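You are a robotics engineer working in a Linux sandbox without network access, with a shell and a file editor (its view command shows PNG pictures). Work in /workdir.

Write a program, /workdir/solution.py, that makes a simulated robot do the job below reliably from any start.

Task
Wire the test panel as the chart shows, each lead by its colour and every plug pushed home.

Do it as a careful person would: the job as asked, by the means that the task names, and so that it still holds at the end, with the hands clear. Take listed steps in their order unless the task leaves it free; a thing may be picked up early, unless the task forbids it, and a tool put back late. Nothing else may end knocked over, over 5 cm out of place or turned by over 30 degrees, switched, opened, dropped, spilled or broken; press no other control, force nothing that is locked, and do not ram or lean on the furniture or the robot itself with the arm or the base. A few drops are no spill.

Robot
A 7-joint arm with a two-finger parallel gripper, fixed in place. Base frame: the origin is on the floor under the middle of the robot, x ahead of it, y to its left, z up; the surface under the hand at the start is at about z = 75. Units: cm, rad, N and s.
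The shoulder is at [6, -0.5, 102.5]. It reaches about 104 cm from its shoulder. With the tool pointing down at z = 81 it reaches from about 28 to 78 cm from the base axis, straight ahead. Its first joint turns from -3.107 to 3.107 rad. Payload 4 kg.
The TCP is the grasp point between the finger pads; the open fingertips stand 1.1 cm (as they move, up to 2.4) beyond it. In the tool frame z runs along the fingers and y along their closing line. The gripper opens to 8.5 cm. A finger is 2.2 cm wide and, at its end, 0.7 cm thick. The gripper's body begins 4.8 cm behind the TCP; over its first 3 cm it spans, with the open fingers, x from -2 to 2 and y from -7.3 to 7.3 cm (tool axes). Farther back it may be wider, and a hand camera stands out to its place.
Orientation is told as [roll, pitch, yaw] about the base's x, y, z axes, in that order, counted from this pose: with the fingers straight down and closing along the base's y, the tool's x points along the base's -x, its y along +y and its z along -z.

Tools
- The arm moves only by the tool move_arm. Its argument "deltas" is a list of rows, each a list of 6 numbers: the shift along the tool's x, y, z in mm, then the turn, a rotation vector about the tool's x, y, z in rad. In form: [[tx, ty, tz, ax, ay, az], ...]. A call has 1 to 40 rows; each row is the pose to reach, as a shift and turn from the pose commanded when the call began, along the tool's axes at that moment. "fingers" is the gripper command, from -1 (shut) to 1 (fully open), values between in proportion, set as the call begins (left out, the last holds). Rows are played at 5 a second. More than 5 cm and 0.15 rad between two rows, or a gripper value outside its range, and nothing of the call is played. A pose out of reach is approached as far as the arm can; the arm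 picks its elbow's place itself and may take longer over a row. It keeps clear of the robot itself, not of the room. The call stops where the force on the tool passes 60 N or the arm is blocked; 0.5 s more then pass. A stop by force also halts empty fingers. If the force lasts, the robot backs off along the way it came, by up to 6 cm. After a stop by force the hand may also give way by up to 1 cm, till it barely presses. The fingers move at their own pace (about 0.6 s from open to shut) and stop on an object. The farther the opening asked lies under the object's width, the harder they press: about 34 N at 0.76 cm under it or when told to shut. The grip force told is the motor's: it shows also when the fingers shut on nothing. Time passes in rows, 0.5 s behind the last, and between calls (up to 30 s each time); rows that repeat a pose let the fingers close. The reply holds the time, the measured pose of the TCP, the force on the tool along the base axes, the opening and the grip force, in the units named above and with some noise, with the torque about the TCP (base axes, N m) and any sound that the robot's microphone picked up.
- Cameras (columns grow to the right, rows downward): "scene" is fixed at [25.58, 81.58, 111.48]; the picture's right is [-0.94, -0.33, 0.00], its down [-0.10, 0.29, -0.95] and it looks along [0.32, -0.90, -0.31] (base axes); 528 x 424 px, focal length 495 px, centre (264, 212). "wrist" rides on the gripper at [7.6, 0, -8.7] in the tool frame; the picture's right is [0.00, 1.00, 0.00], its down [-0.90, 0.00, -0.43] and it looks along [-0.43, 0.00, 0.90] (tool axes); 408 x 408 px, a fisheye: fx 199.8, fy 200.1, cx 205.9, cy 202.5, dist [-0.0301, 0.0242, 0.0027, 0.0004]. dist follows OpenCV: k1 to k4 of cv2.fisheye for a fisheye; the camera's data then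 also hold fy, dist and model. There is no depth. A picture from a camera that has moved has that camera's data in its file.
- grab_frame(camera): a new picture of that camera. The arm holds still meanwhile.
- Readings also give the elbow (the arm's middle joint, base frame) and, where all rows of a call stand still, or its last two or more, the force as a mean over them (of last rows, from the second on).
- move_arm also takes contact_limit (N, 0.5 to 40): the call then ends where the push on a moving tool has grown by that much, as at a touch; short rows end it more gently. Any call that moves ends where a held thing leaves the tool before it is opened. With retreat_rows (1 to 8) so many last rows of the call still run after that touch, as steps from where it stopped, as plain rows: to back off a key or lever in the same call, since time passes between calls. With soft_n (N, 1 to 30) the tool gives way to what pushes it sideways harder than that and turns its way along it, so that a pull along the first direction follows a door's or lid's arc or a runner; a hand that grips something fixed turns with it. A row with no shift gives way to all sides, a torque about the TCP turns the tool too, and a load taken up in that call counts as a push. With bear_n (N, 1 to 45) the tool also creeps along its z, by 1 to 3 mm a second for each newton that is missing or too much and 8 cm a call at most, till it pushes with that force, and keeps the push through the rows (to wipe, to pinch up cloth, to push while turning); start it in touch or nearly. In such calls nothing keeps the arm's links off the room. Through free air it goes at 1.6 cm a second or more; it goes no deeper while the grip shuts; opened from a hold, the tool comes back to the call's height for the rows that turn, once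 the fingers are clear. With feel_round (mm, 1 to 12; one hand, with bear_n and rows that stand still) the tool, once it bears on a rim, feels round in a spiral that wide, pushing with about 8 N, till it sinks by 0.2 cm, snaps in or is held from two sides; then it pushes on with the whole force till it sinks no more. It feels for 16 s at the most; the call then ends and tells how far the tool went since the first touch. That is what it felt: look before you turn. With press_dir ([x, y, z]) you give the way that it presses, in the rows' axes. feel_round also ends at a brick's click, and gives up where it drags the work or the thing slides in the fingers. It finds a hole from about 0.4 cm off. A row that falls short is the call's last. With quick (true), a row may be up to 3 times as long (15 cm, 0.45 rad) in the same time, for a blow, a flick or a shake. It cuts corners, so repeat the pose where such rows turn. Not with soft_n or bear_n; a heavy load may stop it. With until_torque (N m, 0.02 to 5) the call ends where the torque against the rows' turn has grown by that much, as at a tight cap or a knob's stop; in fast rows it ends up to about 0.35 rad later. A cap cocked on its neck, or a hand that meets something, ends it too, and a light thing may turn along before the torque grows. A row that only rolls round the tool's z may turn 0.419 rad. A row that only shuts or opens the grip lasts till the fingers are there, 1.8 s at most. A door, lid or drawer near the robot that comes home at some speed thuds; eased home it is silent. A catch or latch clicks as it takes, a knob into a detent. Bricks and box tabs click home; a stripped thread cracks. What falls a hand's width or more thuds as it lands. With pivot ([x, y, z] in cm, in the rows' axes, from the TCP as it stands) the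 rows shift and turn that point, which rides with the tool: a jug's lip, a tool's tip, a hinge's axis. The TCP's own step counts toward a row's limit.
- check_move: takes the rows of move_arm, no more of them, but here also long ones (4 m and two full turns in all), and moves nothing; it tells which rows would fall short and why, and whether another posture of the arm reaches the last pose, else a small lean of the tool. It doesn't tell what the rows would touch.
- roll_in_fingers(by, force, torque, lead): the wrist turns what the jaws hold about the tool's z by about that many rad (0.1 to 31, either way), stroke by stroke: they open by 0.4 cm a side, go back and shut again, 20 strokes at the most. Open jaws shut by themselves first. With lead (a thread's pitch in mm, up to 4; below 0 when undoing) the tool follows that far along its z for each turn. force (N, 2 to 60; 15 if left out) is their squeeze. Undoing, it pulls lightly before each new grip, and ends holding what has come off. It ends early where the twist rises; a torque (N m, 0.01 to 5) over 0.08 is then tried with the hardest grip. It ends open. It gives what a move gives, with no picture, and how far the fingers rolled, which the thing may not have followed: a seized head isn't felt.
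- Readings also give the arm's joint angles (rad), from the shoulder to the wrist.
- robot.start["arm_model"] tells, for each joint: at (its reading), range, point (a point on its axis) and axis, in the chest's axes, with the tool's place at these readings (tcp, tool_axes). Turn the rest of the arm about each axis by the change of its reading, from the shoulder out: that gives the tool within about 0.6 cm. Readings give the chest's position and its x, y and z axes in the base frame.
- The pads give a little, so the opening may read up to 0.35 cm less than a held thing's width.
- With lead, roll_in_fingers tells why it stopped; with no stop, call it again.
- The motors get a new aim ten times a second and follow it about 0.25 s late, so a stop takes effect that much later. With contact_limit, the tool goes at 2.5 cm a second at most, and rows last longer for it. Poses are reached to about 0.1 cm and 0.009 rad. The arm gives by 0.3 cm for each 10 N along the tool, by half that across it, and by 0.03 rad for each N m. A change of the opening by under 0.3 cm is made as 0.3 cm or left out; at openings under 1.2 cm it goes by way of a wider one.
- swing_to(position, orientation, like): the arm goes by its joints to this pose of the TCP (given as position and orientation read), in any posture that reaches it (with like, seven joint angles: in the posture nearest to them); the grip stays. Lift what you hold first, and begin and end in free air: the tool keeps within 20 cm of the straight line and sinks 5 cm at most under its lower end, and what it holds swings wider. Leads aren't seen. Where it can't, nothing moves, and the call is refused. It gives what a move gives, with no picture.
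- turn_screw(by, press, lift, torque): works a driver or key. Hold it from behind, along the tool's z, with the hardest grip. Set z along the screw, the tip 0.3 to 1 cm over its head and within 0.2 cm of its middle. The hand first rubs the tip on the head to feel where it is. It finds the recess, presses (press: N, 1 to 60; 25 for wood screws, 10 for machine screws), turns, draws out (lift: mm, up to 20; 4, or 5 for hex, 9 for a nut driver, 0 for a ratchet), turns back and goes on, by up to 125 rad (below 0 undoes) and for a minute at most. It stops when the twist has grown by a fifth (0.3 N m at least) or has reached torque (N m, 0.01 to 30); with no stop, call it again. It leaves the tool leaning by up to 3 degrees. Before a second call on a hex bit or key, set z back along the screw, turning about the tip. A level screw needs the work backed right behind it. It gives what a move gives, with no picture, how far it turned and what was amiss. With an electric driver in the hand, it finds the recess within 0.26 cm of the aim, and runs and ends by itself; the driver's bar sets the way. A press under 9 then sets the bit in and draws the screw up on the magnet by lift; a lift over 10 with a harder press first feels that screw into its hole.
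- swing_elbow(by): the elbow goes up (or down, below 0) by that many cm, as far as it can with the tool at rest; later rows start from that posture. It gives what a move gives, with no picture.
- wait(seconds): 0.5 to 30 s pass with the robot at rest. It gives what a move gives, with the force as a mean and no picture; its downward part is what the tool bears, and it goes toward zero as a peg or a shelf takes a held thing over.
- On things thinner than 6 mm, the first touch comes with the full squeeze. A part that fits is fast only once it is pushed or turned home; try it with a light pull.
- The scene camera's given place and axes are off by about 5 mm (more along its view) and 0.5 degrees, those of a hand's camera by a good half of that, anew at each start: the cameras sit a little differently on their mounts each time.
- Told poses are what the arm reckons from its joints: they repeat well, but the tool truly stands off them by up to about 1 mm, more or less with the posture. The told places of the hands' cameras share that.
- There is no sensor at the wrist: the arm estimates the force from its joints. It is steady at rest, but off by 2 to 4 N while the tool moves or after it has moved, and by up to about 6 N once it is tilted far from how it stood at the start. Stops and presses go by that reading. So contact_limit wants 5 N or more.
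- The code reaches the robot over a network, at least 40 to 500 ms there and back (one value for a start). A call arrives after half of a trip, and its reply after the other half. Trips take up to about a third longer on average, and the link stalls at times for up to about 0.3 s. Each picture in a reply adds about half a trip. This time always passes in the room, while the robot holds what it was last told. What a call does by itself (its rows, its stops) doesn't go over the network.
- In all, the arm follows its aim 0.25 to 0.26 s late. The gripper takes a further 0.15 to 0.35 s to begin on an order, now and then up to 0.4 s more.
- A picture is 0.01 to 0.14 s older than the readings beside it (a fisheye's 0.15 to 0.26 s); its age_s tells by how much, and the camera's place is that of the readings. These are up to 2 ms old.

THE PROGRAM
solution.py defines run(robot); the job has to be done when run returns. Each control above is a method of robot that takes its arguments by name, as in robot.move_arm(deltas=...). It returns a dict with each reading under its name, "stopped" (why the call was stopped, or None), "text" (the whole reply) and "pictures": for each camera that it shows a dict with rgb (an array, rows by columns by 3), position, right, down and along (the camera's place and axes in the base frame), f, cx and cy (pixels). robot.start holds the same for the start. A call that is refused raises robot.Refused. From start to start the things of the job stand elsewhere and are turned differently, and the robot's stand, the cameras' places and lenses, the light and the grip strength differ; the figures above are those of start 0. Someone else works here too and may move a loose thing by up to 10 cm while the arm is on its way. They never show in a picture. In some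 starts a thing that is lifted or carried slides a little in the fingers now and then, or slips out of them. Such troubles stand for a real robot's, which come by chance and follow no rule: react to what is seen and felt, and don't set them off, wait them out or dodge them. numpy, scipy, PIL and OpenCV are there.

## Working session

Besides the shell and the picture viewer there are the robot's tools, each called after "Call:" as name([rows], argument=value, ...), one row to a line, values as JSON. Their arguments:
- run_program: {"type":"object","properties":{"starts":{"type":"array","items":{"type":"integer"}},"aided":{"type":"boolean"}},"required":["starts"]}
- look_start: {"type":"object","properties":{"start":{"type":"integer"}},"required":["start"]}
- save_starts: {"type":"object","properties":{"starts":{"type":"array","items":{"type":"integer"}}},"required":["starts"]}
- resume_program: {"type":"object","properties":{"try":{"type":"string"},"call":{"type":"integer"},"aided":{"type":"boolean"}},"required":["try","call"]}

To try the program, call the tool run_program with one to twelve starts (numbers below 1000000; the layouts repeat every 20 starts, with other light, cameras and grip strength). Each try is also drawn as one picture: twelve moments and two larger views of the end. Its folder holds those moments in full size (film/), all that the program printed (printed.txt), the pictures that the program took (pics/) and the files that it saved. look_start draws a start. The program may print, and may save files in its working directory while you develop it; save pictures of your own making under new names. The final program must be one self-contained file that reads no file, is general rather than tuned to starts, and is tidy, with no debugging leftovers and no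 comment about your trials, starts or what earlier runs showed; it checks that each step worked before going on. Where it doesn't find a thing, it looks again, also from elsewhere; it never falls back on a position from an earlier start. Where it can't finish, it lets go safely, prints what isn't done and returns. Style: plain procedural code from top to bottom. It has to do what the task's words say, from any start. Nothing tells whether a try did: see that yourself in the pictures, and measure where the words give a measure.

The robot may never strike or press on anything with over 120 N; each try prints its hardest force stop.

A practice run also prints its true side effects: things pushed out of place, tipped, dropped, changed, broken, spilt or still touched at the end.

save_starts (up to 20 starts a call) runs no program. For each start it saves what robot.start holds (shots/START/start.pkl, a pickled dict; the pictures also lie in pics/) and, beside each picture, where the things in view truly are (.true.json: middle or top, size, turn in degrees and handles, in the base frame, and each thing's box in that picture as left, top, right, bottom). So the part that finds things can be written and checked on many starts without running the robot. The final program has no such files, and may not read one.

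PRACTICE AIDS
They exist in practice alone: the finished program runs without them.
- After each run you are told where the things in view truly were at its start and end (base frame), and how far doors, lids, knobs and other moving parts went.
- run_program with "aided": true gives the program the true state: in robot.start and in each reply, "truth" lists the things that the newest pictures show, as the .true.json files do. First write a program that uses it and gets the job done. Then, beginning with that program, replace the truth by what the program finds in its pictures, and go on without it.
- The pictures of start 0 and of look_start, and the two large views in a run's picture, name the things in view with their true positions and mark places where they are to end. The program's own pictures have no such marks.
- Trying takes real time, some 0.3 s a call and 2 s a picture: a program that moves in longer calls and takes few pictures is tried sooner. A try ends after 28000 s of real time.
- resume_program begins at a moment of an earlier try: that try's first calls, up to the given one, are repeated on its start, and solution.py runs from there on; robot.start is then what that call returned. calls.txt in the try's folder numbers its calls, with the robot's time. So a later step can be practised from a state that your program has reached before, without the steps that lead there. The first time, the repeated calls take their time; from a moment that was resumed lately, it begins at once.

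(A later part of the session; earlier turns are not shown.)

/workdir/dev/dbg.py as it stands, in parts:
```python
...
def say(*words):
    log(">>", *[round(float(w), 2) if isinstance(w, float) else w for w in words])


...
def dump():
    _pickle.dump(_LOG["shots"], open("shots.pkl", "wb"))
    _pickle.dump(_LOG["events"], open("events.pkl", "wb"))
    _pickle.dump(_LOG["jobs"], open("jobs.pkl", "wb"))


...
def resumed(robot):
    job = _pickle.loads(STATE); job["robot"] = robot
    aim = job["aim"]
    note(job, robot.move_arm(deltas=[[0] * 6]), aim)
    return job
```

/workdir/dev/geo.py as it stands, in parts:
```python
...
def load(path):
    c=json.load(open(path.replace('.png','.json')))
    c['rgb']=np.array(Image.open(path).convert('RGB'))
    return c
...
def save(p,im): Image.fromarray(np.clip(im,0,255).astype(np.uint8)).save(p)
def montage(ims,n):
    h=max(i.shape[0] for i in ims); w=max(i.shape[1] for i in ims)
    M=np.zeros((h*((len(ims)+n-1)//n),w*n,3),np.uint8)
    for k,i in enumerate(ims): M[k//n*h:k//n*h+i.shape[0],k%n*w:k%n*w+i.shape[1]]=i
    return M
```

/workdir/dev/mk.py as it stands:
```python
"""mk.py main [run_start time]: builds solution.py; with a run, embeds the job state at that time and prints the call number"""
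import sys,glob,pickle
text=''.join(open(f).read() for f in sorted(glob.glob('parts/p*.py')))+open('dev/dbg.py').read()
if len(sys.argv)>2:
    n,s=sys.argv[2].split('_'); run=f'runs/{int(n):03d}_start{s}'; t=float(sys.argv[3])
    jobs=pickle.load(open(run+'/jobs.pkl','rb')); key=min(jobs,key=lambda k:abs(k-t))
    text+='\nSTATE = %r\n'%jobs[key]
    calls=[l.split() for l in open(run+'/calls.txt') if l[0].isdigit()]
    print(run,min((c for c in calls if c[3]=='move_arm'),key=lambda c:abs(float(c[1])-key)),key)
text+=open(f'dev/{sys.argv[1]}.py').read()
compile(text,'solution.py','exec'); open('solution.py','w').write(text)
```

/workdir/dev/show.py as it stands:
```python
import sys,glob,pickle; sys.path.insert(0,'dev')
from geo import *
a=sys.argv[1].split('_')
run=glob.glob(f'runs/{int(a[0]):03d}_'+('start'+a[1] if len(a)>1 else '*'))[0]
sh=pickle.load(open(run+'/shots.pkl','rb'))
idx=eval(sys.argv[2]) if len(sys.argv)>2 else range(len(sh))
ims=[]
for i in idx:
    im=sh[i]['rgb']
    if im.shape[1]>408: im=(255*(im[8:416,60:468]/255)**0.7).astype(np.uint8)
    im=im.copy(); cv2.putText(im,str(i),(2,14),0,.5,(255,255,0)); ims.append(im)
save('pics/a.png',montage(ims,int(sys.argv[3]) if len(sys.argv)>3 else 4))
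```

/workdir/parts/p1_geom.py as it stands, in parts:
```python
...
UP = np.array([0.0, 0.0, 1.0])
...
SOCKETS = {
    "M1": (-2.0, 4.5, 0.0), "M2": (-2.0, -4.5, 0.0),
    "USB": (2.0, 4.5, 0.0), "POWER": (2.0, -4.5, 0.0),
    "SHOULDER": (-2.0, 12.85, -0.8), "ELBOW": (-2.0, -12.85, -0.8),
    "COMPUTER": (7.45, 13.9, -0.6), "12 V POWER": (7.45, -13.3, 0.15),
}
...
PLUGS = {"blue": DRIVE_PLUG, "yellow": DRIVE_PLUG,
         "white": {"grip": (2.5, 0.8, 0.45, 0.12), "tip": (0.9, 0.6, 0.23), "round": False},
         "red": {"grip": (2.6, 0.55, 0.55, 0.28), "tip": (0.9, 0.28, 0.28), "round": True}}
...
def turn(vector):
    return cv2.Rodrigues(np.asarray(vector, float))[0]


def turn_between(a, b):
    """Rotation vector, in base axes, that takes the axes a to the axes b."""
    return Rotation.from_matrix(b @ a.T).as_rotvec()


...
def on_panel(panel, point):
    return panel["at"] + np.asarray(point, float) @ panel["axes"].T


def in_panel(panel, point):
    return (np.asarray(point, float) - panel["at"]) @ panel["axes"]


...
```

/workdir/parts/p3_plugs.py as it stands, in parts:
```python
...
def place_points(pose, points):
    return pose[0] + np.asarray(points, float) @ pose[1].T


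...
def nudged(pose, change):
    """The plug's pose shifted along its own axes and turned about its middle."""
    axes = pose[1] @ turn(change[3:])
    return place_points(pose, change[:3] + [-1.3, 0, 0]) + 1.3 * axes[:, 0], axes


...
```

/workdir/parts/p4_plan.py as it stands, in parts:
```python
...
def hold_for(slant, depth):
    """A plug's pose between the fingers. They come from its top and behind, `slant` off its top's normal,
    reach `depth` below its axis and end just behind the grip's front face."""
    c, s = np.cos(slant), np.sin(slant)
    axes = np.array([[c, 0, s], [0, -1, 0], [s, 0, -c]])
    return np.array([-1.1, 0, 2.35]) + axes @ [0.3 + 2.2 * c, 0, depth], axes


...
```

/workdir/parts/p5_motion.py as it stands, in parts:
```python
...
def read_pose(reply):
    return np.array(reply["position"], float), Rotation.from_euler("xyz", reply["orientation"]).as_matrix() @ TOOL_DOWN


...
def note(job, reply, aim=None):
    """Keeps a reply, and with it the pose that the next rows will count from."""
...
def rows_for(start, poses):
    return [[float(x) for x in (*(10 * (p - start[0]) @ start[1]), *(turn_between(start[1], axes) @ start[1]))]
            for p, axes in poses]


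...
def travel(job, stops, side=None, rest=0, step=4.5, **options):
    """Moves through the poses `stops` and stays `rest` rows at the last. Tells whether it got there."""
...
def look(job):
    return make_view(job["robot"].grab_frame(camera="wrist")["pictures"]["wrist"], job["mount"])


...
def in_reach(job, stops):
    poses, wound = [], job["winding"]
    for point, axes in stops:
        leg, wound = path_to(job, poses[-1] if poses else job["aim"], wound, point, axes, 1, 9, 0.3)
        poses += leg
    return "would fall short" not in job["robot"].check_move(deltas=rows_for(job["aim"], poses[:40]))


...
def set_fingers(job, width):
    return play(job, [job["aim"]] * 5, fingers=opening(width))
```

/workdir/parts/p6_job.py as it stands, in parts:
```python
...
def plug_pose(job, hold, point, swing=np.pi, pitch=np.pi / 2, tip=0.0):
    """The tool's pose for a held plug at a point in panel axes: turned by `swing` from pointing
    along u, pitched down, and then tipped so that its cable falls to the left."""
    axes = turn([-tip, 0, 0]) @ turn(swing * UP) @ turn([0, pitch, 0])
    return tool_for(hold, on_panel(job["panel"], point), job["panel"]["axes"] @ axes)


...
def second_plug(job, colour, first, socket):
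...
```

Call:
run_program(starts=[0,3,10,12], aided=true)

```text
start 0: the program ran to its end; ended at 95 s after 63 calls; force stops 0; side effects: none; picture: runs/012_start0/film.png
truly, at the start (base frame, cm): blue lead middle [50.6, -17.6, 75.4]; blue plug middle [51.8, -2.8, 75.6], turned -4.0 degrees; blue plug middle [49.6, -32.4, 75.6], turned -4.0 degrees; yellow lead middle [45.6, 18.5, 75.5]; yellow plug middle [48.7, 32.9, 75.6], turned -8.0 degrees; yellow plug middle [40.8, 4.4, 75.6], turned -21.0 degrees; white lead middle [49.9, -3.6, 75.3]; white plug middle [53.3, 10.7, 75.4], turned -13.0 degrees; white plug middle [46.8, -17.9, 75.4], turned -13.0 degrees; red lead middle [43.5, 20.3, 75.3]; red plug middle [41.7, 34.9, 75.5], turned 6.0 degrees; red plug middle [46.0, 5.9, 75.5], turned 13.0 degrees
truly, at the end (base frame, cm): blue lead middle [50.6, -17.6, 75.4]; blue plug middle [51.8, -2.8, 75.6], turned -4.0 degrees; blue plug middle [49.6, -32.4, 75.6], turned -4.0 degrees; yellow lead middle [45.6, 18.5, 75.5]; yellow plug middle [48.7, 32.9, 75.6], turned -8.0 degrees; yellow plug middle [40.8, 4.4, 75.6], turned -21.0 degrees; white lead middle [66.8, 14.6, 79.7]; white plug middle [55.5, 19.2, 75.7], turned -115.0 degrees; white plug middle [68.6, 11.3, 80.9], turned -91.0 degrees; red lead middle [43.5, 20.3, 75.3]; red plug middle [41.7, 34.9, 75.5], turned 6.0 degrees; red plug middle [46.0, 5.9, 75.5], turned 14.0 degrees; hub cap middle [68.3, 51.3, 75.8], turned 90.0 degrees; wiring chart middle [89.0, 3.1, 88.3], turned -89.0 degrees
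['USB']

start 3: the program ran to its end; ended at 111 s after 51 calls; force stops 0; side effects: none; picture: runs/012_start3/film.png
truly, at the start (base frame, cm): blue lead middle [5.8, -37.8, 75.4]; blue plug middle [19.6, -32.4, 75.6], turned -68.0 degrees; blue plug middle [-8.0, -43.4, 75.6], turned -68.0 degrees; yellow lead middle [42.7, -39.3, 75.4]; yellow plug middle [56.9, -34.8, 75.6], turned -73.0 degrees; yellow plug middle [28.5, -43.6, 75.6], turned -73.0 degrees; white lead middle [-1.5, -47.3, 75.3]; white plug middle [13.2, -47.4, 75.4], turned -90.0 degrees; white plug middle [-16.1, -47.4, 75.4], turned -90.0 degrees; red lead middle [42.2, -51.3, 75.3]; red plug middle [56.7, -53.7, 75.5], turned -100.0 degrees; red plug middle [27.7, -48.6, 75.5], turned -100.0 degrees
truly, at the end (base frame, cm): blue lead middle [5.8, -37.8, 75.4]; blue plug middle [19.6, -32.4, 75.6], turned -68.0 degrees; blue plug middle [-8.0, -43.4, 75.6], turned -68.0 degrees; yellow lead middle [43.0, -39.1, 75.4]; yellow plug middle [57.1, -34.8, 75.6], turned -71.0 degrees; yellow plug middle [28.9, -43.5, 75.6], turned -67.0 degrees; white lead middle [30.0, -61.3, 80.1]; white plug middle [26.3, -63.7, 80.9], turned 0.0 degrees; white plug middle [32.6, -49.1, 76.3], turned 52.0 degrees; red lead middle [42.2, -51.3, 75.3]; red plug middle [56.7, -53.7, 75.5], turned -100.0 degrees; red plug middle [27.7, -48.6, 75.6], turned -100.0 degrees; output flange middle [69.2, -47.3, 77.6], turned -170.0 degrees; hub cap middle [66.3, -63.3, 75.8], turned 0.0 degrees; wiring chart middle [25.5, -85.0, 88.3], turned 180.0 degrees
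['USB']

start 10: the program ran to its end; ended at 93 s after 63 calls; force stops 0; side effects: none; picture: runs/012_start10/film.png
truly, at the start (base frame, cm): blue lead middle [46.4, -3.5, 75.4]; blue plug middle [48.6, 11.2, 75.6], turned -8.0 degrees; blue plug middle [44.4, -18.2, 75.6], turned -8.0 degrees; yellow lead middle [47.7, 33.0, 75.4]; yellow plug middle [48.1, 47.8, 75.6], turned -2.0 degrees; yellow plug middle [47.3, 18.1, 75.6], turned -2.0 degrees; white lead middle [54.6, -4.3, 75.3]; white plug middle [56.2, 10.3, 75.4], turned -6.0 degrees; white plug middle [53.1, -18.8, 75.4], turned -6.0 degrees; red lead middle [43.4, 30.1, 75.3]; red plug middle [42.7, 44.7, 75.5], turned 3.0 degrees; red plug middle [44.0, 15.4, 75.5], turned 3.0 degrees
truly, at the end (base frame, cm): blue lead middle [46.4, -3.5, 75.4]; blue plug middle [48.5, 11.2, 75.6], turned -8.0 degrees; blue plug middle [44.4, -18.2, 75.6], turned -8.0 degrees; yellow lead middle [47.7, 33.0, 75.4]; yellow plug middle [48.1, 47.8, 75.6], turned -2.0 degrees; yellow plug middle [47.3, 18.1, 75.6], turned -2.0 degrees; white lead middle [66.6, 24.7, 79.6]; white plug middle [55.3, 29.5, 75.7], turned -118.0 degrees; white plug middle [68.6, 21.2, 80.9], turned -91.0 degrees; red lead middle [43.3, 30.1, 75.3]; red plug middle [42.7, 44.7, 75.5], turned 3.0 degrees; red plug middle [43.9, 15.5, 75.5], turned 6.0 degrees; hub cap middle [68.3, 61.3, 75.8], turned 90.0 degrees; wiring chart middle [90.1, 14.3, 88.3], turned -90.0 degrees
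['USB']

start 12: the program ran to its end; ended at 85 s after 52 calls; force stops 0; side effects: none; picture: runs/012_start12/film.png
truly, at the start (base frame, cm): blue lead middle [46.5, -6.2, 75.4]; blue plug middle [49.2, 8.4, 75.6], turned -10.0 degrees; blue plug middle [44.0, -20.8, 75.6], turned -10.0 degrees; yellow lead middle [45.3, 33.0, 75.4]; yellow plug middle [42.0, 47.5, 75.6], turned 13.0 degrees; yellow plug middle [48.6, 18.6, 75.6], turned 13.0 degrees; white lead middle [52.6, -5.3, 75.3]; white plug middle [52.7, 9.3, 75.4], turned 0.0 degrees; white plug middle [52.6, -20.0, 75.4], turned 0.0 degrees; red lead middle [53.2, 33.1, 75.3]; red plug middle [53.4, 47.8, 75.5], turned -1.0 degrees; red plug middle [52.8, 18.4, 75.5], turned -1.0 degrees; output flange middle [52.3, 64.3, 77.6], turned -80.0 degrees
truly, at the end (base frame, cm): blue lead middle [46.5, -6.2, 75.4]; blue plug middle [49.2, 8.5, 75.6], turned -9.0 degrees; blue plug middle [44.0, -20.8, 75.6], turned -10.0 degrees; yellow lead middle [45.4, 33.0, 75.4]; yellow plug middle [42.0, 47.5, 75.6], turned 13.0 degrees; yellow plug middle [48.7, 18.5, 75.6], turned 12.0 degrees; white lead middle [68.2, 25.2, 76.6]; white plug middle [55.2, 31.0, 75.8], turned -38.0 degrees; white plug middle [78.2, 19.5, 76.8], turned -5.0 degrees; red lead middle [53.2, 33.1, 75.3]; red plug middle [53.4, 47.8, 75.5], turned -1.0 degrees; red plug middle [52.8, 18.4, 75.5], turned -1.0 degrees; wiring chart middle [89.9, 14.8, 88.3], turned -92.0 degrees
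[]
```

```bash
cd /workdir; for s in 0 3 10 12; do echo "--- $s"; grep '>>' runs/012_start$s/log.txt | grep -v 'shot\|option\|panel\|====' | cut -c3-200; done; python3 dev/show.py 12_0 'range(15,23)'
```

```text
--- 0
   spotted white 0.63 [-20.32 -25.96  -3.97]
   spotted white 0.58 [-13.18   5.46  -3.97]
   outline 0.92
   faces [-19.9 -24.6  -4.2] rpy [   1.    4. -102.] err(d,w,n) [-0.04 -0.12 -0.12] yaw 0.8 tilt -3.6 [(2.73, 1), (4.52, 38), (3.81, -72), (4.5, -37)]
   plan 0.4 width 2.9 hold [0.29 0.   3.43] slant 50.0 up 1.0
   confirm 0.99 [ 0.14 -0.02 -0.  ]
   gripped 1.6 [ 0.31 -0.    3.42] short [-0.01 -0.03 -0.03]
   held [-19.9 -24.7   1. ] rpy [   0.   -0. -102.] err(d,w,n) [ 0.1   0.05 -0.02] yaw 0.9 tilt -0.1 1.6
 [scene 12] hang t58 [-15.6  12.6   0.5] y61 t6; [-20.   16.5  22.1] y87 t40;
 [scene 13] laid t62 [-13.5  11.8  -3.6] y53 t90; [-22.4   5.4   6. ] y87 t44;
   held [2.  4.4 4.7] rpy  err(d,w,n) [ 0.04  0.05 -0.02] yaw 1.0 tilt -0.9 1.6
   push 0.05 [-0.    0.04  0.  ] [ 0.07 -0.02  0.  ] [0.5, -0.7, -5.6] ['snap']
   held [2.1 4.5 1.4] rpy  err(d,w,n) [ 0.11  0.06 -0.01] yaw 1.0 tilt -0.8 1.6
 [scene 16] first in t79 [-11.   12.5  -3.7] y64 t84; [2.1 4.5 1.5] y88 t1;
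   spotted white 0.69 [-12.58  13.12  -3.97]
   outline 0.9
   faces [-11.1  12.4  -3.9] rpy [ -6.   9. 154.] err(d,w,n) [ 0.1   0.07 -0.13] yaw -0.2 tilt -2.7 [(2.89, -5), (4.72, 36), (4.5, 84), (3.84, -42)]
--- 3
   spotted white 0.62 [-14.25  -7.5   -3.97]
   spotted white 0.56 [-14.25 -39.    -3.97]
   outline 0.88
   faces [-14.2  -8.6  -4.1] rpy [ 1.  4. 90.] err(d,w,n) [-0.03  0.07 -0.08] yaw -0.3 tilt -3.8 [(2.68, 0), (3.91, 38), (3.68, 71), (4.4, -37)]
   plan 0.4 width 2.9 hold [0.29 0.   3.43] slant 50.0 up 1.0
   confirm 0.99 [ 0.08 -0.02 -0.  ]
   gripped 1.6 [ 0.24 -0.    3.4 ] short [ 0.05 -0.04  0.02]
   held [-14.2  -8.6   1. ] rpy [ 0.  0. 90.] err(d,w,n) [-0.07 -0.05  0.01] yaw -0.1 tilt -0.1 1.6
 [scene 12] hang t68 [-20.2  16.4  22. ] y89 t40; [-14.4  21.5   0.8] y-85 t13;
 [scene 13] laid t72 [-22.6   5.3   5.9] y-89 t44; [-12.4  11.8  -3.1] y-86 t70;
   held [2.  4.5 4.7] rpy  err(d,w,n) [-0.02 -0.06  0.03] yaw 0.0 tilt -0.7 1.6
   push 0.05 [ 0.02 -0.06  0.  ] [0.16 0.1  0.54] [0.3, 0.4, -0.7] []
   again [0.3  0.06 0.05] [-4.6, 7.2, 20.9] ['snap']
   held [2.2 4.6 1.4] rpy  err(d,w,n) [ 0.01 -0.   -0.05] yaw -0.1 tilt -3.0 1.6
 [scene 16] first in t94 [2.1 4.6 1.5] y-89 t3; [-12.5  10.8  -3.1] y-37 t77;
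   spotted white 0.3 [-13.71  10.82  -3.97]
   outline 0.71
--- 10
   spotted white 0.63 [-10.5   -5.25  -3.97]
   spotted white 0.58 [-13.82 -36.71  -3.97]
   outline 0.93
   faces [-13.5 -35.5  -4. ] rpy [ -1.   2. -95.] err(d,w,n) [-0.05 -0.12  0.03] yaw 1.3 tilt -1.6 [(3.35, -1), (3.57, 36), (3.74, 80), (6.1, -36)]
   plan 0.4 width 2.9 hold [0.29 0.   3.43] slant 50.0 up 1.0
   confirm 0.99 [ 0.06 -0.03  0.  ]
   gripped 1.61 [ 0.28 -0.    3.36] short [ 0.05 -0.05 -0.03]
   held [-13.5 -35.4   1.1] rpy [  0.   0. -95.] err(d,w,n) [-0.09 -0.06 -0.03] yaw 1.1 tilt -0.1 1.61
 [scene 12] hang t58 [-15.8  12.8   0.4] y66 t7; [-20.2  16.5  22. ] y87 t40;
 [scene 13] laid t61 [-13.4  12.2  -3.6] y63 t90; [-22.6   5.3   5.8] y87 t43;
   held [2.  4.5 4.7] rpy  err(d,w,n) [-0.05  0.    0.05] yaw 0.8 tilt -1.8 1.61
   push 0.05 [ 0.02 -0.02  0.  ] [ 0.11 -0.    0.15] [3.7, 1.7, -6.0] ['snap']
   held [2.1 4.5 1.5] rpy  err(d,w,n) [-0.01 -0.01  0.03] yaw 0.8 tilt -0.8 1.61
 [scene 16] first in t77 [-11.2  12.8  -3.7] y61 t85; [2.1 4.5 1.5] y88 t1;
   spotted white 0.69 [-12.58  13.38  -3.97]
   outline 0.9
   faces [-11.4  12.8  -3.8] rpy [-10.   8. 151.] err(d,w,n) [ 0.19  0.07 -0.05] yaw 0.3 tilt -2.9 [(2.97, -9), (6.31, 35), (5.94, -84), (4.43, -47)]
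--- 12
   spotted white 0.62 [-14.    -6.25  -3.97]
   spotted white 0.57 [-14.   -37.75  -3.97]
   outline 0.91
   faces [-14.  -36.7  -4.1] rpy [  2.   2. -89.] err(d,w,n) [-0.08  0.03 -0.09] yaw 0.4 tilt -2.3 [(2.78, 1), (3.24, 39), (3.67, 79), (4.71, -37)]
   plan 0.4 width 2.9 hold [0.29 0.   3.43] slant 50.0 up 1.0
   confirm 0.99 [ 0.12 -0.05 -0.  ]
   gripped 1.6 [0.25 0.   3.42] short [0.03 0.02 0.02]
   held [-14.  -36.7   1. ] rpy [  0.  -0. -89.] err(d,w,n) [-0.12 -0.04  0.04] yaw -0.4 tilt -0.0 1.6
 [scene 12] hang t56 [-12.3  17.3   0.5] y83 t6; [-20.2  16.5  22. ] y88 t41;
 [scene 13] laid t59 [-11.6  14.2  -3.6] y3 t90; [-22.5   5.2   5.9] y-89 t46;
   held [2.  4.5 4.8] rpy  err(d,w,n) [-0.1   0.05  0.01] yaw -0.2 tilt -3.8 1.6
   push 0.05 [0.   0.04 0.  ] [ 0.24 -0.    0.65] [-0.1, 1.4, 0.8] []
   held [2.2 4.5 2. ] rpy  err(d,w,n) [-0.15  0.03  0.01] yaw -0.3 tilt -6.2 1.6
   push 0.25 [-0.02  0.07  0.  ] [0.46 0.03 0.87] [1.5, 1.0, 2.3] []
   held [2.4 4.5 2.2] rpy  err(d,w,n) [-0.06  0.   -0.11] yaw -0.4 tilt -11.2 1.6
   push -0.15 [-0.03  0.04  0.  ] [ 0.03 -0.17  1.1 ] [1.7, -2.0, 2.4] []
   held [2.  4.3 2.4] rpy  err(d,w,n) [-0.09  0.09 -0.17] yaw -0.4 tilt -15.1 1.6
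 [scene 18] first in t85 [-11.5  14.2  -3.6] y-37 t88; [11.5  2.7 -2.6] y-4 t90;Traceback (most recent call last):
  File "/workdir/dev/show.py", line 9, in <module>
    im=sh[i]['rgb']
       ~~^^^
IndexError: list index out of range
```

View /workdir/pics/a.png

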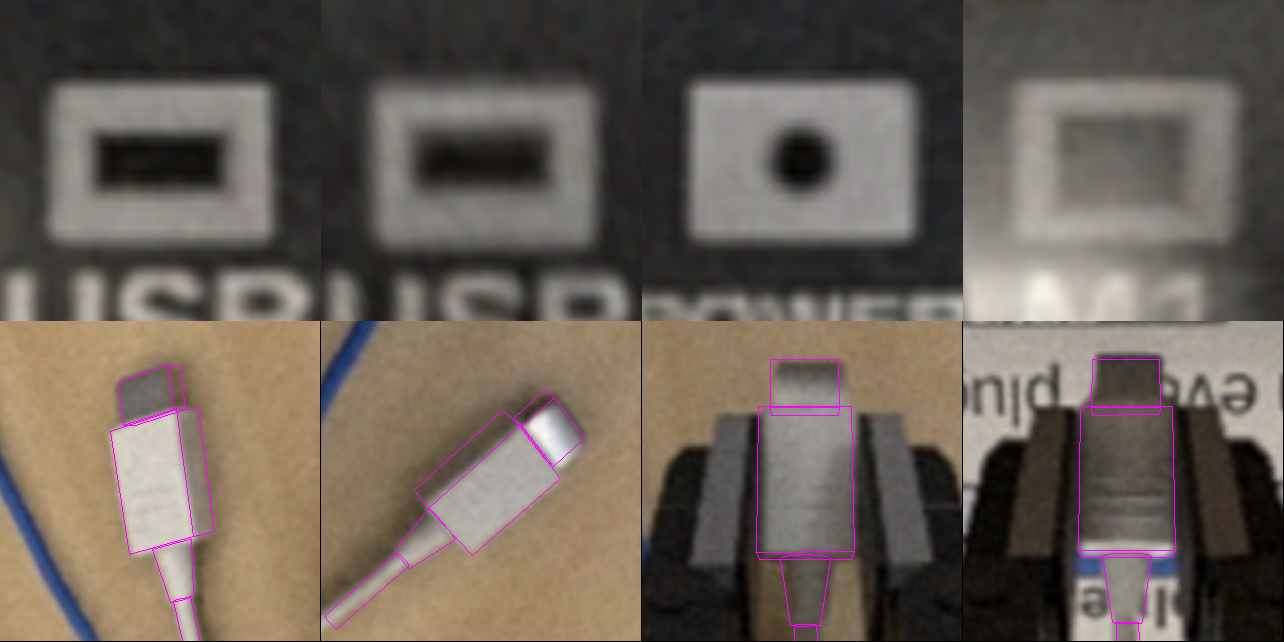

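```bash
cd /workdir; tail -12 runs/012_start0/log.txt | cut -c1-170; tail -14 runs/012_start0/calls.txt | cut -c1-200 | head -4; grep -A14 'scene 13' runs/012_start12/log.txt | cut -c1-150;  python3 - <<'E'
import sys,pickle; sys.path.insert(0,'dev')
from geo import *
ims=[]
for s,idx in ((0,(16,17,18,19)),(3,(16,17,18,19)),(12,(11,12,13,14))):
    sh=pickle.load(open(f'runs/012_start{s}/shots.pkl','rb'))
    for i in idx:
        im=sh[i]['rgb']
        if im.shape[1]>408: im=(255*(im[8:416,60:468]/255)**0.7).astype(np.uint8)
        ims.append(im)
save('pics/a.png',montage(ims,4))
E
```

```text
   t78.7 [-8.93  4.53 16.9 ] [-0.01 -0.7   0.01] F [-2.8, -1.6, 0.7] w 2.89 q [-0.18  0.37 -0.66  2.08  1.45  0.47  1.51] el 141.91  
>> [scene 16] first in t79 [-11.   12.5  -3.7] y64 t84; [2.1 4.5 1.5] y88 t1;
   t83.6 [-21.97  15.81  16.4 ] [ 0.   -0.09 -2.74] F [-0.1, -0.7, 1.2] w 2.89 q [ 0.29  0.5  -0.36  1.53  0.16  1.23 -0.27] el 139.5  
   t85.4 [-23.92  17.5   16.35] [-0.   -0.   -3.14] F [-0.5, -1.6, -0.2] w 2.89 q [ 0.38  0.41 -0.28  1.65  0.12  1.1  -0.69] el 141.09  
>> [shot 17]
>>   spotted white 0.69 [-12.58  13.12  -3.97]
   t88.3 [-15.14  19.47   6.88] [-0.   -0.26 -2.88] F [1.5, -0.4, -0.6] w 2.89 q [ 0.34  0.88 -0.32  1.16  0.17  1.38 -0.36] el 129.32  
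>> [shot 18]
   t92.6 [-18.41  13.89   3.84] [ 0.   -0.26  1.83] F [0.3, -2.1, -0.8] w 2.89 q [ 0.24  0.64 -0.08  1.77 -0.31  0.76 -1.38] el 136.41  
>> [shot 19]
>>   outline 0.9
>>   faces [-11.1  12.4  -3.9] rpy [ -6.   9. 154.] err(d,w,n) [ 0.1   0.07 -0.13] yaw -0.2 tilt -2.7 [(2.89, -5), (4.72, 36), (4.5, 84), (3.84, -42)]
50 92.6 s move_arm
51 92.7 s grab_frame
52 94.4 s check_move
53 94.5 s check_move
>> [scene 13] laid t59 [-11.6  14.2  -3.6] y3 t90; [-22.5   5.2   5.9] y-89 t46;
   t62.2 [-2.77  5.36  7.84] [-0.37 -0.6   0.21] F [-2.5, 1.3, 0.4] w 1.6 q [1.   0.78 0.59 1.67 0.43 0.43 2.24] el 132.1  
   t63.8 [0.02 4.48 6.18] [ 0.  -0.7 -0. ] F [-1.9, 1.5, 1.3] w 1.6 q [0.8  0.74 0.5  1.81 0.4  0.02 2.21] el 133.2  
>> [shot 14]
>>   held [2.  4.5 4.8] rpy  err(d,w,n) [-0.1   0.05  0.01] yaw -0.2 tilt -3.8 1.6
   t65.6 [0.01 4.52 4.7 ] [-0.  -0.7 -0. ] F [-1.6, 0.3, 1.0] w 1.6 q [ 0.82  0.78  0.51  1.82  0.39 -0.01  2.19] el 132.2  
   t67.0 [0.06 4.44 4.09] [ 0.  -0.7 -0. ] F [-2.1, 0.5, 0.4] w 1.6 q [ 0.82  0.79  0.52  1.82  0.39 -0.03  2.19] el 131.78  
   t69.6 [0.2  4.5  3.41] [ 0.01 -0.71 -0.01] F [-0.1, 1.4, 0.8] w 1.6 q [ 0.83  0.82  0.54  1.83  0.39 -0.06  2.17] el 131.08  stopped in row 10: the
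>>   push 0.05 [0.   0.04 0.  ] [ 0.24 -0.    0.65] [-0.1, 1.4, 0.8] []
>> [shot 15]
>>   held [2.2 4.5 2. ] rpy  err(d,w,n) [-0.15  0.03  0.01] yaw -0.3 tilt -6.2 1.6
   t71.2 [0.22 4.48 4.65] [ 0.   -0.7  -0.01] F [-3.8, 1.3, -1.1] w 1.6 q [ 0.8   0.78  0.5   1.81  0.41 -0.01  2.18] el 132.21  
   t72.6 [0.29 4.49 3.98] [ 0.  -0.7 -0. ] F [-3.6, 0.0, -0.1] w 1.6 q [ 0.81  0.8   0.51  1.81  0.41 -0.02  2.18] el 131.68  
   t75.0 [0.42 4.53 3.63] [ 0.01 -0.71 -0.01] F [1.5, 1.0, 2.3] w 1.6 q [ 0.82  0.81  0.53  1.82  0.4  -0.05  2.16] el 131.2  stopped in row 9: the fo
>>   push 0.25 [-0.02  0.07  0.  ] [0.46 0.03 0.87] [1.5, 1.0, 2.3] []
```

View /workdir/pics/a.png

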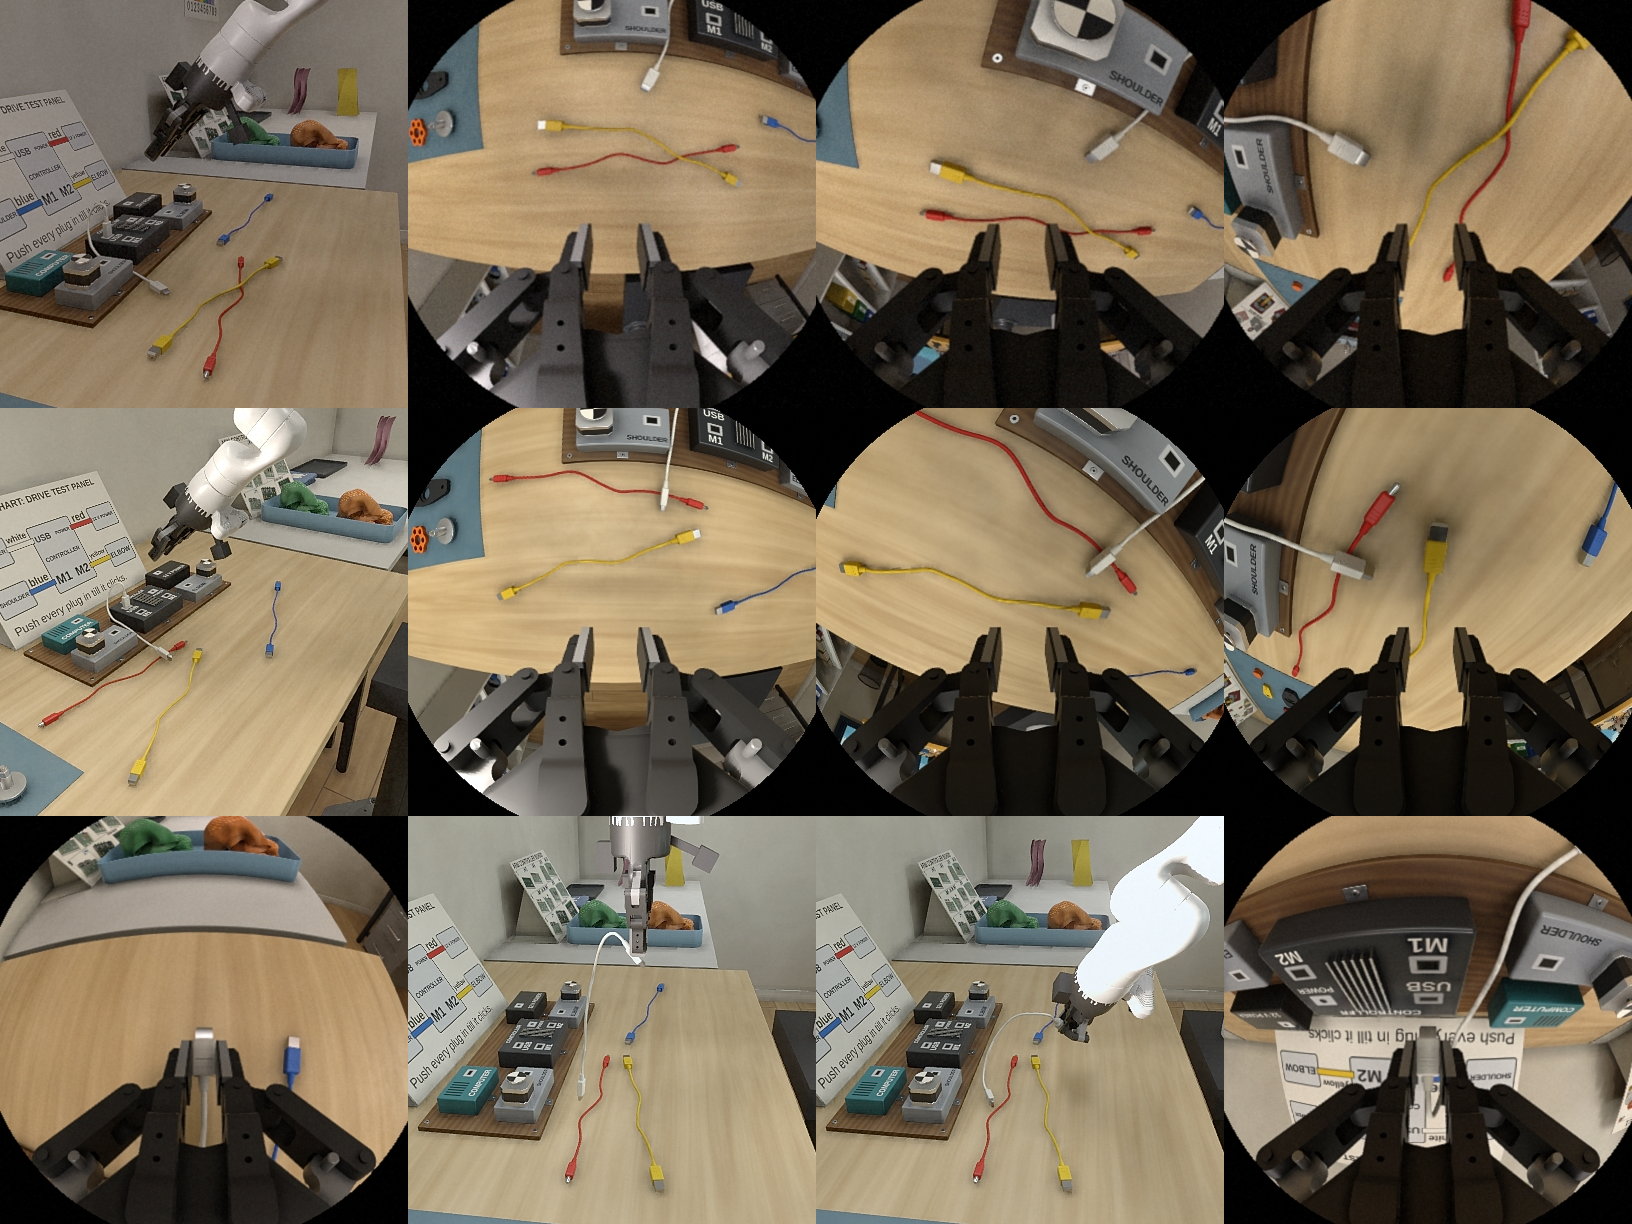

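```bash
cd /workdir; grep -A3 -B2 'push 0.05' runs/012_start0/log.txt | cut -c1-100
cat > dev/main5.py <<'E'


def truth_tilt(job, colour, socket):
    ts = [t for t in job["reply"]["truth"] if t["name"] == colour + " plug"]
    t = min(ts, key=lambda t: np.linalg.norm(on_panel(job["panel"], SOCKETS[socket]) - t["centre"]))
    return t["tilt"], (in_panel(job["panel"], t["centre"]) - SOCKETS[socket]).round(1)


def run(robot):
    job = resumed(robot); colour, socket = COLOUR, SOCKET
    place = np.array(SOCKETS[socket]); tip = PLUGS[colour]["tip"][0]; thick = PLUGS[colour]["grip"][2]
    hold = hold_for(np.radians(50), thick - 0.08)
    def offset():
        return in_panel(job["panel"], place_points(read_pose(job["reply"]), hold[0])) - place
    look(job)
    for method, du, dv, tilt in TRIALS:
        travel(job, [read_pose(job["reply"])], 1, rest=1); set_fingers(job, 2.9)
        # regrip with the plug tilted about the patch so that its tip lies toward +u by tilt
        true = nudged(hold, np.zeros(6)); pivot = place_points(hold, [-1.8, 0, 0]); A = hold[1] @ turn([0, np.radians(tilt), 0])
        true = (pivot + 1.8 * A[:, 0], A)
        goal = plug_pose(job, true, place + [0.06, 0, 0])
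        travel(job, [goal], 1, rest=2); travel(job, [(goal[0] + goal[0] - read_pose(job["reply"])[0], goal[1])], 1, rest=2)
        set_fingers(job, 0)
        travel(job, [(job["aim"][0] + 2.5 * UP, job["aim"][1])], 1, step=0.5)
        job["heard"], drift = [], np.zeros(3)
        for height in (1.0, 0.35):
            travel(job, [plug_pose(job, hold, place + drift + [du, dv, tip + height])], 1, rest=2, step=0.5)
            drift[:2] += 0.8 * ([du, dv] - offset()[:2])
        t0 = job["reply"]["time"]; out = [method, du, dv, tilt, "tipu %.2f" % (du - 0.06 + np.radians(tilt) * (1.8 + tip)), truth_tilt(job, colour, socket)[0]]
        axes = job["aim"][1]
        if method == "A":
            travel(job, [plug_pose(job, hold, place + drift + [du, dv, -1.3])], 1, rest=1, step=0.2, contact_limit=17)
        else:
            more = {"pivot": [float(x) for x in place_points(hold, [tip, 0, 0])]} if "p" in method else {}
            note(job, robot.move_arm(deltas=[[0] * 6] * 3, bear_n=int(method[1:3]), feel_round=4, press_dir=[float(x) for x in -UP @ axes], **more))
            out += [str(job["reply"]["stopped"])[18:50], "turn", (turn_between(axes, job["aim"][1]) @ job["panel"]["axes"]).round(2)]
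        out += [offset().round(2), truth_tilt(job, colour, socket)[0], "%.1fs" % (job["reply"]["time"] - t0)]
        for k in range(2):
            if "snap" not in job["heard"] and offset()[2] < tip - 0.12:
                point, axes = read_pose(job["reply"])
                travel(job, [(point - 2.2 * UP, axes)], 1, rest=2, step=0.2, contact_limit=32)
                out += ["again", offset().round(2), truth_tilt(job, colour, socket)[0]]
        print(*out, job["heard"])
        if "snap" not in job["heard"]:
            break
E
cp dev/main5.py dev/main5x.py; cat >> dev/main5x.py <<'E'
COLOUR, SOCKET = "white", "USB"
TRIALS = [("B12",0.06,0,0),("B12p",0.06,0,0),("B24p",0.06,0,0),("A",0.2,0,0),("A",-0.08,0,0),("B12",0.3,0,0),("B12",-0.2,0,0),("B12",0.06,0,5),("B12",0.06,0,-5),("B24",0.3,0,0),("B24",-0.2,0,0),("A",0.3,0,0),("B12",0.06,0,9),("B12",0.06,0,-9)]
E
python3 dev/mk.py main5x 12_0 $(grep -B1 'push 0.05' runs/012_start0/log.txt | head -1 | awk '{print substr($1,2)}')
```

```text
   t69.6 [0.05 4.53 4.07] [ 0.  -0.7 -0. ] F [-2.3, -0.6, 0.4] w 1.6 q [-0.13  0.8  -0.6   1.92  2. 
   t72.4 [0.1  4.49 2.82] [-0.  -0.7  0. ] F [0.5, -0.7, -5.6] w 1.6 q [-0.13  0.83 -0.6   1.93  2.0
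>>   push 0.05 [-0.    0.04  0.  ] [ 0.07 -0.02  0.  ] [0.5, -0.7, -5.6] ['snap']
>> [shot 15]
>>   held [2.1 4.5 1.4] rpy  err(d,w,n) [ 0.11  0.06 -0.01] yaw 1.0 tilt -0.8 1.6
   t73.5 [0.12 4.48 2.83] [-0.  -0.7  0. ] F [-1.7, 0.6, -7.0] w 1.6 q [-0.13  0.83 -0.59  1.92  2.0
runs/012_start0 ['39', '72.4', 's', 'move_arm'] 72.4
```

Call:
resume_program(try="runs/012_start0", call=39, aided=true)

```text
start 0: the program ran to its end; ended at 165 s after 40 calls; force stops 0; side effects: white drive lead b is still touched; picture: runs/013_start0/film.png
truly, at the start (base frame, cm): blue lead middle [50.6, -17.6, 75.4]; blue plug middle [51.8, -2.8, 75.6], turned -4.0 degrees; blue plug middle [49.6, -32.4, 75.6], turned -4.0 degrees; yellow lead middle [45.6, 18.5, 75.5]; yellow plug middle [48.7, 32.9, 75.6], turned -8.0 degrees; yellow plug middle [40.8, 4.4, 75.6], turned -21.0 degrees; white lead middle [49.9, -3.6, 75.3]; white plug middle [53.3, 10.7, 75.4], turned -13.0 degrees; white plug middle [46.8, -17.9, 75.4], turned -13.0 degrees; red lead middle [43.5, 20.3, 75.3]; red plug middle [41.7, 34.9, 75.5], turned 6.0 degrees; red plug middle [46.0, 5.9, 75.5], turned 13.0 degrees
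truly, at the end (base frame, cm): blue lead middle [50.6, -17.6, 75.4]; blue plug middle [51.8, -2.8, 75.6], turned -4.0 degrees; blue plug middle [49.6, -32.4, 75.6], turned -4.0 degrees; yellow lead middle [45.6, 18.5, 75.5]; yellow plug middle [48.7, 32.9, 75.6], turned -8.0 degrees; yellow plug middle [40.8, 4.4, 75.6], turned -21.0 degrees; white lead middle [66.7, 14.4, 80.0]; white plug middle [55.4, 19.1, 75.6], turned -113.0 degrees; white plug middle [68.5, 11.2, 81.7], turned -90.0 degrees; red lead middle [43.5, 20.3, 75.3]; red plug middle [41.7, 34.9, 75.5], turned 6.0 degrees; red plug middle [46.0, 5.9, 75.5], turned 14.0 degrees; wiring chart middle [89.0, 3.1, 88.3], turned -89.0 degrees
B12 0.06 0 0 tipu 0.00 1  turn [-0.   -0.03 -0.02] [-0.09  0.04  0.31] 4 17.8s again [ 0.02  0.09 -0.12] 2 ['snap']
B12p 0.06 0 0 tipu 0.00 2 it sank and bears again, or is h turn [ 0.01 -0.01  0.02] [ 0.01 -0.01  0.24] 1 12.6s again [ 0.02  0.06 -0.15] 2 ['snap']
B24p 0.06 0 0 tipu 0.00 2 it sank and bears again, or is h turn [ 0.   -0.02 -0.  ] [ 0.04  0.03 -0.07] 3 4.3s ['snap']
A 0.2 0 0 tipu 0.14 3 [ 0.1  -0.05  0.93] 2 2.3s []
```

```bash
cd /workdir; python3 - <<'E'
p='dev/main5.py'; s=open(p).read()
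s=s.replace('''        if "snap" not in job["heard"]:
            break
''','''        if "snap" not in job["heard"]:
            travel(job, [plug_pose(job, hold, place + [0.06, 0, tip + 0.3])], 1, rest=2, step=0.5)
            note(job, robot.move_arm(deltas=[[0] * 6] * 3, bear_n=24, feel_round=6, press_dir=[float(x) for x in -UP @ job["aim"][1]]))
            print("   recover", offset().round(2), truth_tilt(job, colour, socket)[0], job["heard"])
        if "snap" not in job["heard"]:
            break
''')
open(p,'w').write(s)
E
cp dev/main5.py dev/main5x.py; cat >> dev/main5x.py <<'E'
COLOUR, SOCKET = "white", "USB"
TRIALS = [("B24p",0.25,0,0),("B24p",-0.15,0,0),("B24",0.25,0,0),("B24",-0.15,0,0),("B24p",0.06,0,5),("B24p",0.06,0,-5),("B24p",0.38,0,0),("B24p",-0.28,0,0),("B24p",0.06,0.15,0),("B24p",-0.2,0,9),("B24p",0.3,0,-9)]
E
python3 dev/mk.py main5x 12_0 72.4
```

```text
runs/012_start0 ['39', '72.4', 's', 'move_arm'] 72.4
```

Call:
resume_program(try="runs/012_start0", call=39, aided=true)

```text
start 0: the program ran to its end; ended at 283 s after 97 calls; force stops 0; side effects: white drive lead b is still touched; picture: runs/014_start0/film.png
truly, at the start (base frame, cm): blue lead middle [50.6, -17.6, 75.4]; blue plug middle [51.8, -2.8, 75.6], turned -4.0 degrees; blue plug middle [49.6, -32.4, 75.6], turned -4.0 degrees; yellow lead middle [45.6, 18.5, 75.5]; yellow plug middle [48.7, 32.9, 75.6], turned -8.0 degrees; yellow plug middle [40.8, 4.4, 75.6], turned -21.0 degrees; white lead middle [49.9, -3.6, 75.3]; white plug middle [53.3, 10.7, 75.4], turned -13.0 degrees; white plug middle [46.8, -17.9, 75.4], turned -13.0 degrees; red lead middle [43.5, 20.3, 75.3]; red plug middle [41.7, 34.9, 75.5], turned 6.0 degrees; red plug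 middle [46.0, 5.9, 75.5], turned 13.0 degrees
truly, at the end (base frame, cm): blue lead middle [50.6, -17.6, 75.4]; blue plug middle [51.8, -2.8, 75.6], turned -4.0 degrees; blue plug middle [49.6, -32.4, 75.6], turned -4.0 degrees; yellow lead middle [45.6, 18.5, 75.5]; yellow plug middle [48.7, 32.9, 75.6], turned -8.0 degrees; yellow plug middle [40.8, 4.4, 75.6], turned -21.0 degrees; white lead middle [65.8, 14.2, 80.1]; white plug middle [55.3, 19.1, 75.6], turned -112.0 degrees; white plug middle [67.7, 11.2, 81.4], turned -86.0 degrees; red lead middle [43.5, 20.3, 75.3]; red plug middle [41.7, 34.9, 75.5], turned 6.0 degrees; red plug middle [46.0, 5.9, 75.5], turned 14.0 degrees; wiring chart middle [89.0, 3.1, 88.3], turned -89.0 degrees; hub cap middle [68.3, 51.3, 75.8], turned 90.0 degrees
B24p 0.25 0 0 tipu 0.19 2 it sank and bears again, or is h turn [ 0.   -0.03 -0.01] [ 0.16  0.02 -0.02] 2 4.1s ['snap']
B24p -0.15 0 0 tipu -0.21 2 it sank and bears again, or is h turn [-0.   -0.03 -0.  ] [0.02 0.04 0.01] 2 6.4s ['snap']
B24 0.25 0 0 tipu 0.19 2 it sank and bears again, or is h turn [-0.01 -0.06  0.  ] [0.13 0.02 0.04] 3 3.4s ['snap']
B24 -0.15 0 0 tipu -0.21 2 it sank and bears again, or is h turn [-0.   -0.12 -0.  ] [0.08 0.05 0.02] 6 4.3s ['snap']
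B24p 0.06 0 5 tipu 0.24 9 it sank and bears again, or is h turn [ 0.   -0.03 -0.01] [-0.11  0.02  0.53] 9 10.5s again [ 0.19  0.05 -0.02] 5 ['snap']
B24p 0.06 0 -5 tipu -0.24 2 it sank and bears again, or is h turn [ 0.   -0.03 -0.  ] [0.2  0.02 0.03] 1 4.2s ['snap']
B24p 0.38 0 0 tipu 0.32 1 it sank and bears again, or is h turn [-0.   -0.02 -0.01] [ 0.09  0.04 -0.04] 3 8.3s ['snap']
B24p -0.28 0 0 tipu -0.34 2 it sank and bears again, or is h turn [-0.   -0.03 -0.  ] [0.01 0.03 0.04] 5 4.8s ['snap']
B24p 0.06 0.15 0 tipu 0.00 4 it sank and bears again, or is h turn [-0.   -0.03 -0.  ] [ 0.04 -0.01  0.02] 4 7.5s ['snap']
B24p -0.2 0 9 tipu 0.16 12  turn [-0.   -0.05 -0.01] [-0.72  0.04  0.56] 22 17.4s again [-0.8   0.08 -0.1 ] 31 again [-0.78  0.11 -0.07] 32 []
   recover [-0.83  0.05 -0.07] 25 []
```

```bash
cd /workdir; python3 - <<'E'
p='parts/p5_motion.py'; s=open(p).read()
s=s.replace('''    return "would fall short" not in job["robot"].check_move(deltas=rows_for(job["aim"], poses[:40]))''','''    reply = job["robot"].check_move(deltas=rows_for(job["aim"], poses[:40]))
    say("  reach", len(poses), reply["text"][:200])
    return "would fall short" not in reply''')
open(p,'w').write(s)
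E
cat > dev/main6.py <<'E'


def run(robot):
    job = resumed(robot)
    try:
        second_plug(job, "white", "USB", "COMPUTER")
    finally:
        dump()
E
python3 dev/mk.py main6 12_0 78.7; sed -i 's/second_plug(job, "white"/job["seated"] = ["USB"]; second_plug(job, "white"/' dev/main6.py;  python3 dev/mk.py main6 12_0 78.7
```

```text
runs/012_start0 ['43', '78.7', 's', 'move_arm'] 78.7
runs/012_start0 ['43', '78.7', 's', 'move_arm'] 78.7
```

Call:
resume_program(try="runs/012_start0", call=43, aided=true)

```text
start 0: the program ran to its end; ended at 96 s after 20 calls; force stops 0; side effects: none; picture: runs/015_start0/film.png
truly, at the start (base frame, cm): blue lead middle [50.6, -17.6, 75.4]; blue plug middle [51.8, -2.8, 75.6], turned -4.0 degrees; blue plug middle [49.6, -32.4, 75.6], turned -4.0 degrees; yellow lead middle [45.6, 18.5, 75.5]; yellow plug middle [48.7, 32.9, 75.6], turned -8.0 degrees; yellow plug middle [40.8, 4.4, 75.6], turned -21.0 degrees; white lead middle [49.9, -3.6, 75.3]; white plug middle [53.3, 10.7, 75.4], turned -13.0 degrees; white plug middle [46.8, -17.9, 75.4], turned -13.0 degrees; red lead middle [43.5, 20.3, 75.3]; red plug middle [41.7, 34.9, 75.5], turned 6.0 degrees; red plug middle [46.0, 5.9, 75.5], turned 13.0 degrees
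truly, at the end (base frame, cm): blue lead middle [50.6, -17.6, 75.4]; blue plug middle [51.8, -2.8, 75.6], turned -4.0 degrees; blue plug middle [49.6, -32.4, 75.6], turned -4.0 degrees; yellow lead middle [45.6, 18.5, 75.5]; yellow plug middle [48.7, 32.9, 75.6], turned -8.0 degrees; yellow plug middle [40.8, 4.4, 75.6], turned -21.0 degrees; white lead middle [66.8, 14.6, 79.7]; white plug middle [55.5, 19.2, 75.7], turned -115.0 degrees; white plug middle [68.6, 11.3, 80.9], turned -91.0 degrees; red lead middle [43.5, 20.3, 75.3]; red plug middle [41.7, 34.9, 75.5], turned 6.0 degrees; red plug middle [46.0, 5.9, 75.5], turned 14.0 degrees; hub cap middle [68.3, 51.3, 75.8], turned 90.0 degrees; wiring chart middle [89.0, 3.1, 88.3], turned -89.0 degrees
```

```bash
cd /workdir; cut -c1-260 runs/015_start0/log.txt | head -16
```

```text
   t79.5 [-8.9   4.53 16.84] [-0.01 -0.7   0.01] F [-2.9, -1.5, 0.5] w 2.89 q [-0.18  0.37 -0.66  2.08  1.45  0.47  1.51] el 141.81  
   t84.2 [-21.98  15.79  16.4 ] [ 0.   -0.09 -2.74] F [1.0, -1.4, -0.8] w 2.89 q [ 0.29  0.5  -0.36  1.53  0.17  1.23 -0.27] el 139.62  
   t86.0 [-23.94  17.45  16.3 ] [ 0.   -0.   -3.14] F [-1.0, -0.9, -0.2] w 2.89 q [ 0.39  0.41 -0.28  1.65  0.12  1.1  -0.69] el 141.08  
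>> [shot 0]
>>   spotted white 0.68 [-12.58  13.12  -3.97]
   t89.1 [-15.2   19.39   6.87] [ 0.   -0.26 -2.88] F [1.1, 0.1, -1.0] w 2.89 q [ 0.34  0.88 -0.32  1.16  0.17  1.38 -0.37] el 129.3  
>> [shot 1]
   t93.4 [-18.39  13.91   3.89] [-0.   -0.26  1.83] F [0.9, -0.6, 0.3] w 2.89 q [ 0.23  0.64 -0.08  1.77 -0.32  0.76 -1.37] el 136.4  
>> [shot 2]
>>   outline 0.9
>>   faces [-11.2  12.4  -3.9] rpy [ -6.  10. 154.] err(d,w,n) [ 0.12  0.08 -0.12] yaw -0.3 tilt -3.6 [(3.12, -6), (4.66, 35), (4.78, 84), (4.21, -43)]
>>   reach 15 would fall short: row 11, 12, 13, 14, 15 (row 11: joint 6, 7 at its end (1 is at the shoulder); short by 0.1 cm and 0.611 rad; another posture of the arm reaches the last pose)
>>   reach 15 would fall short: row 11, 12, 13, 14 (row 11: joint 7 at its end (1 is at the shoulder); short by 0.1 cm and 0.628 rad; another posture of the arm reaches the last pose)
>>   reach 15 would fall short: row 11, 12, 13, 14 (row 11: joint 7 at its end (1 is at the shoulder); short by 0.1 cm and 0.628 rad; another posture of the arm reaches the last pose)
>>   reach 15 would fall short: row 11, 12, 13, 14, 15 (row 11: joint 6, 7 at its end (1 is at the shoulder); short by 0.1 cm and 0.611 rad; another posture of the arm reaches the last pose)
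>>   reach 15 would fall short: row 11, 12, 13, 14, 15 (row 11: joint 6, 7 at its end (1 is at the shoulder); short by 0.1 cm and 0.611 rad; another posture of the arm reaches the last pose)
```

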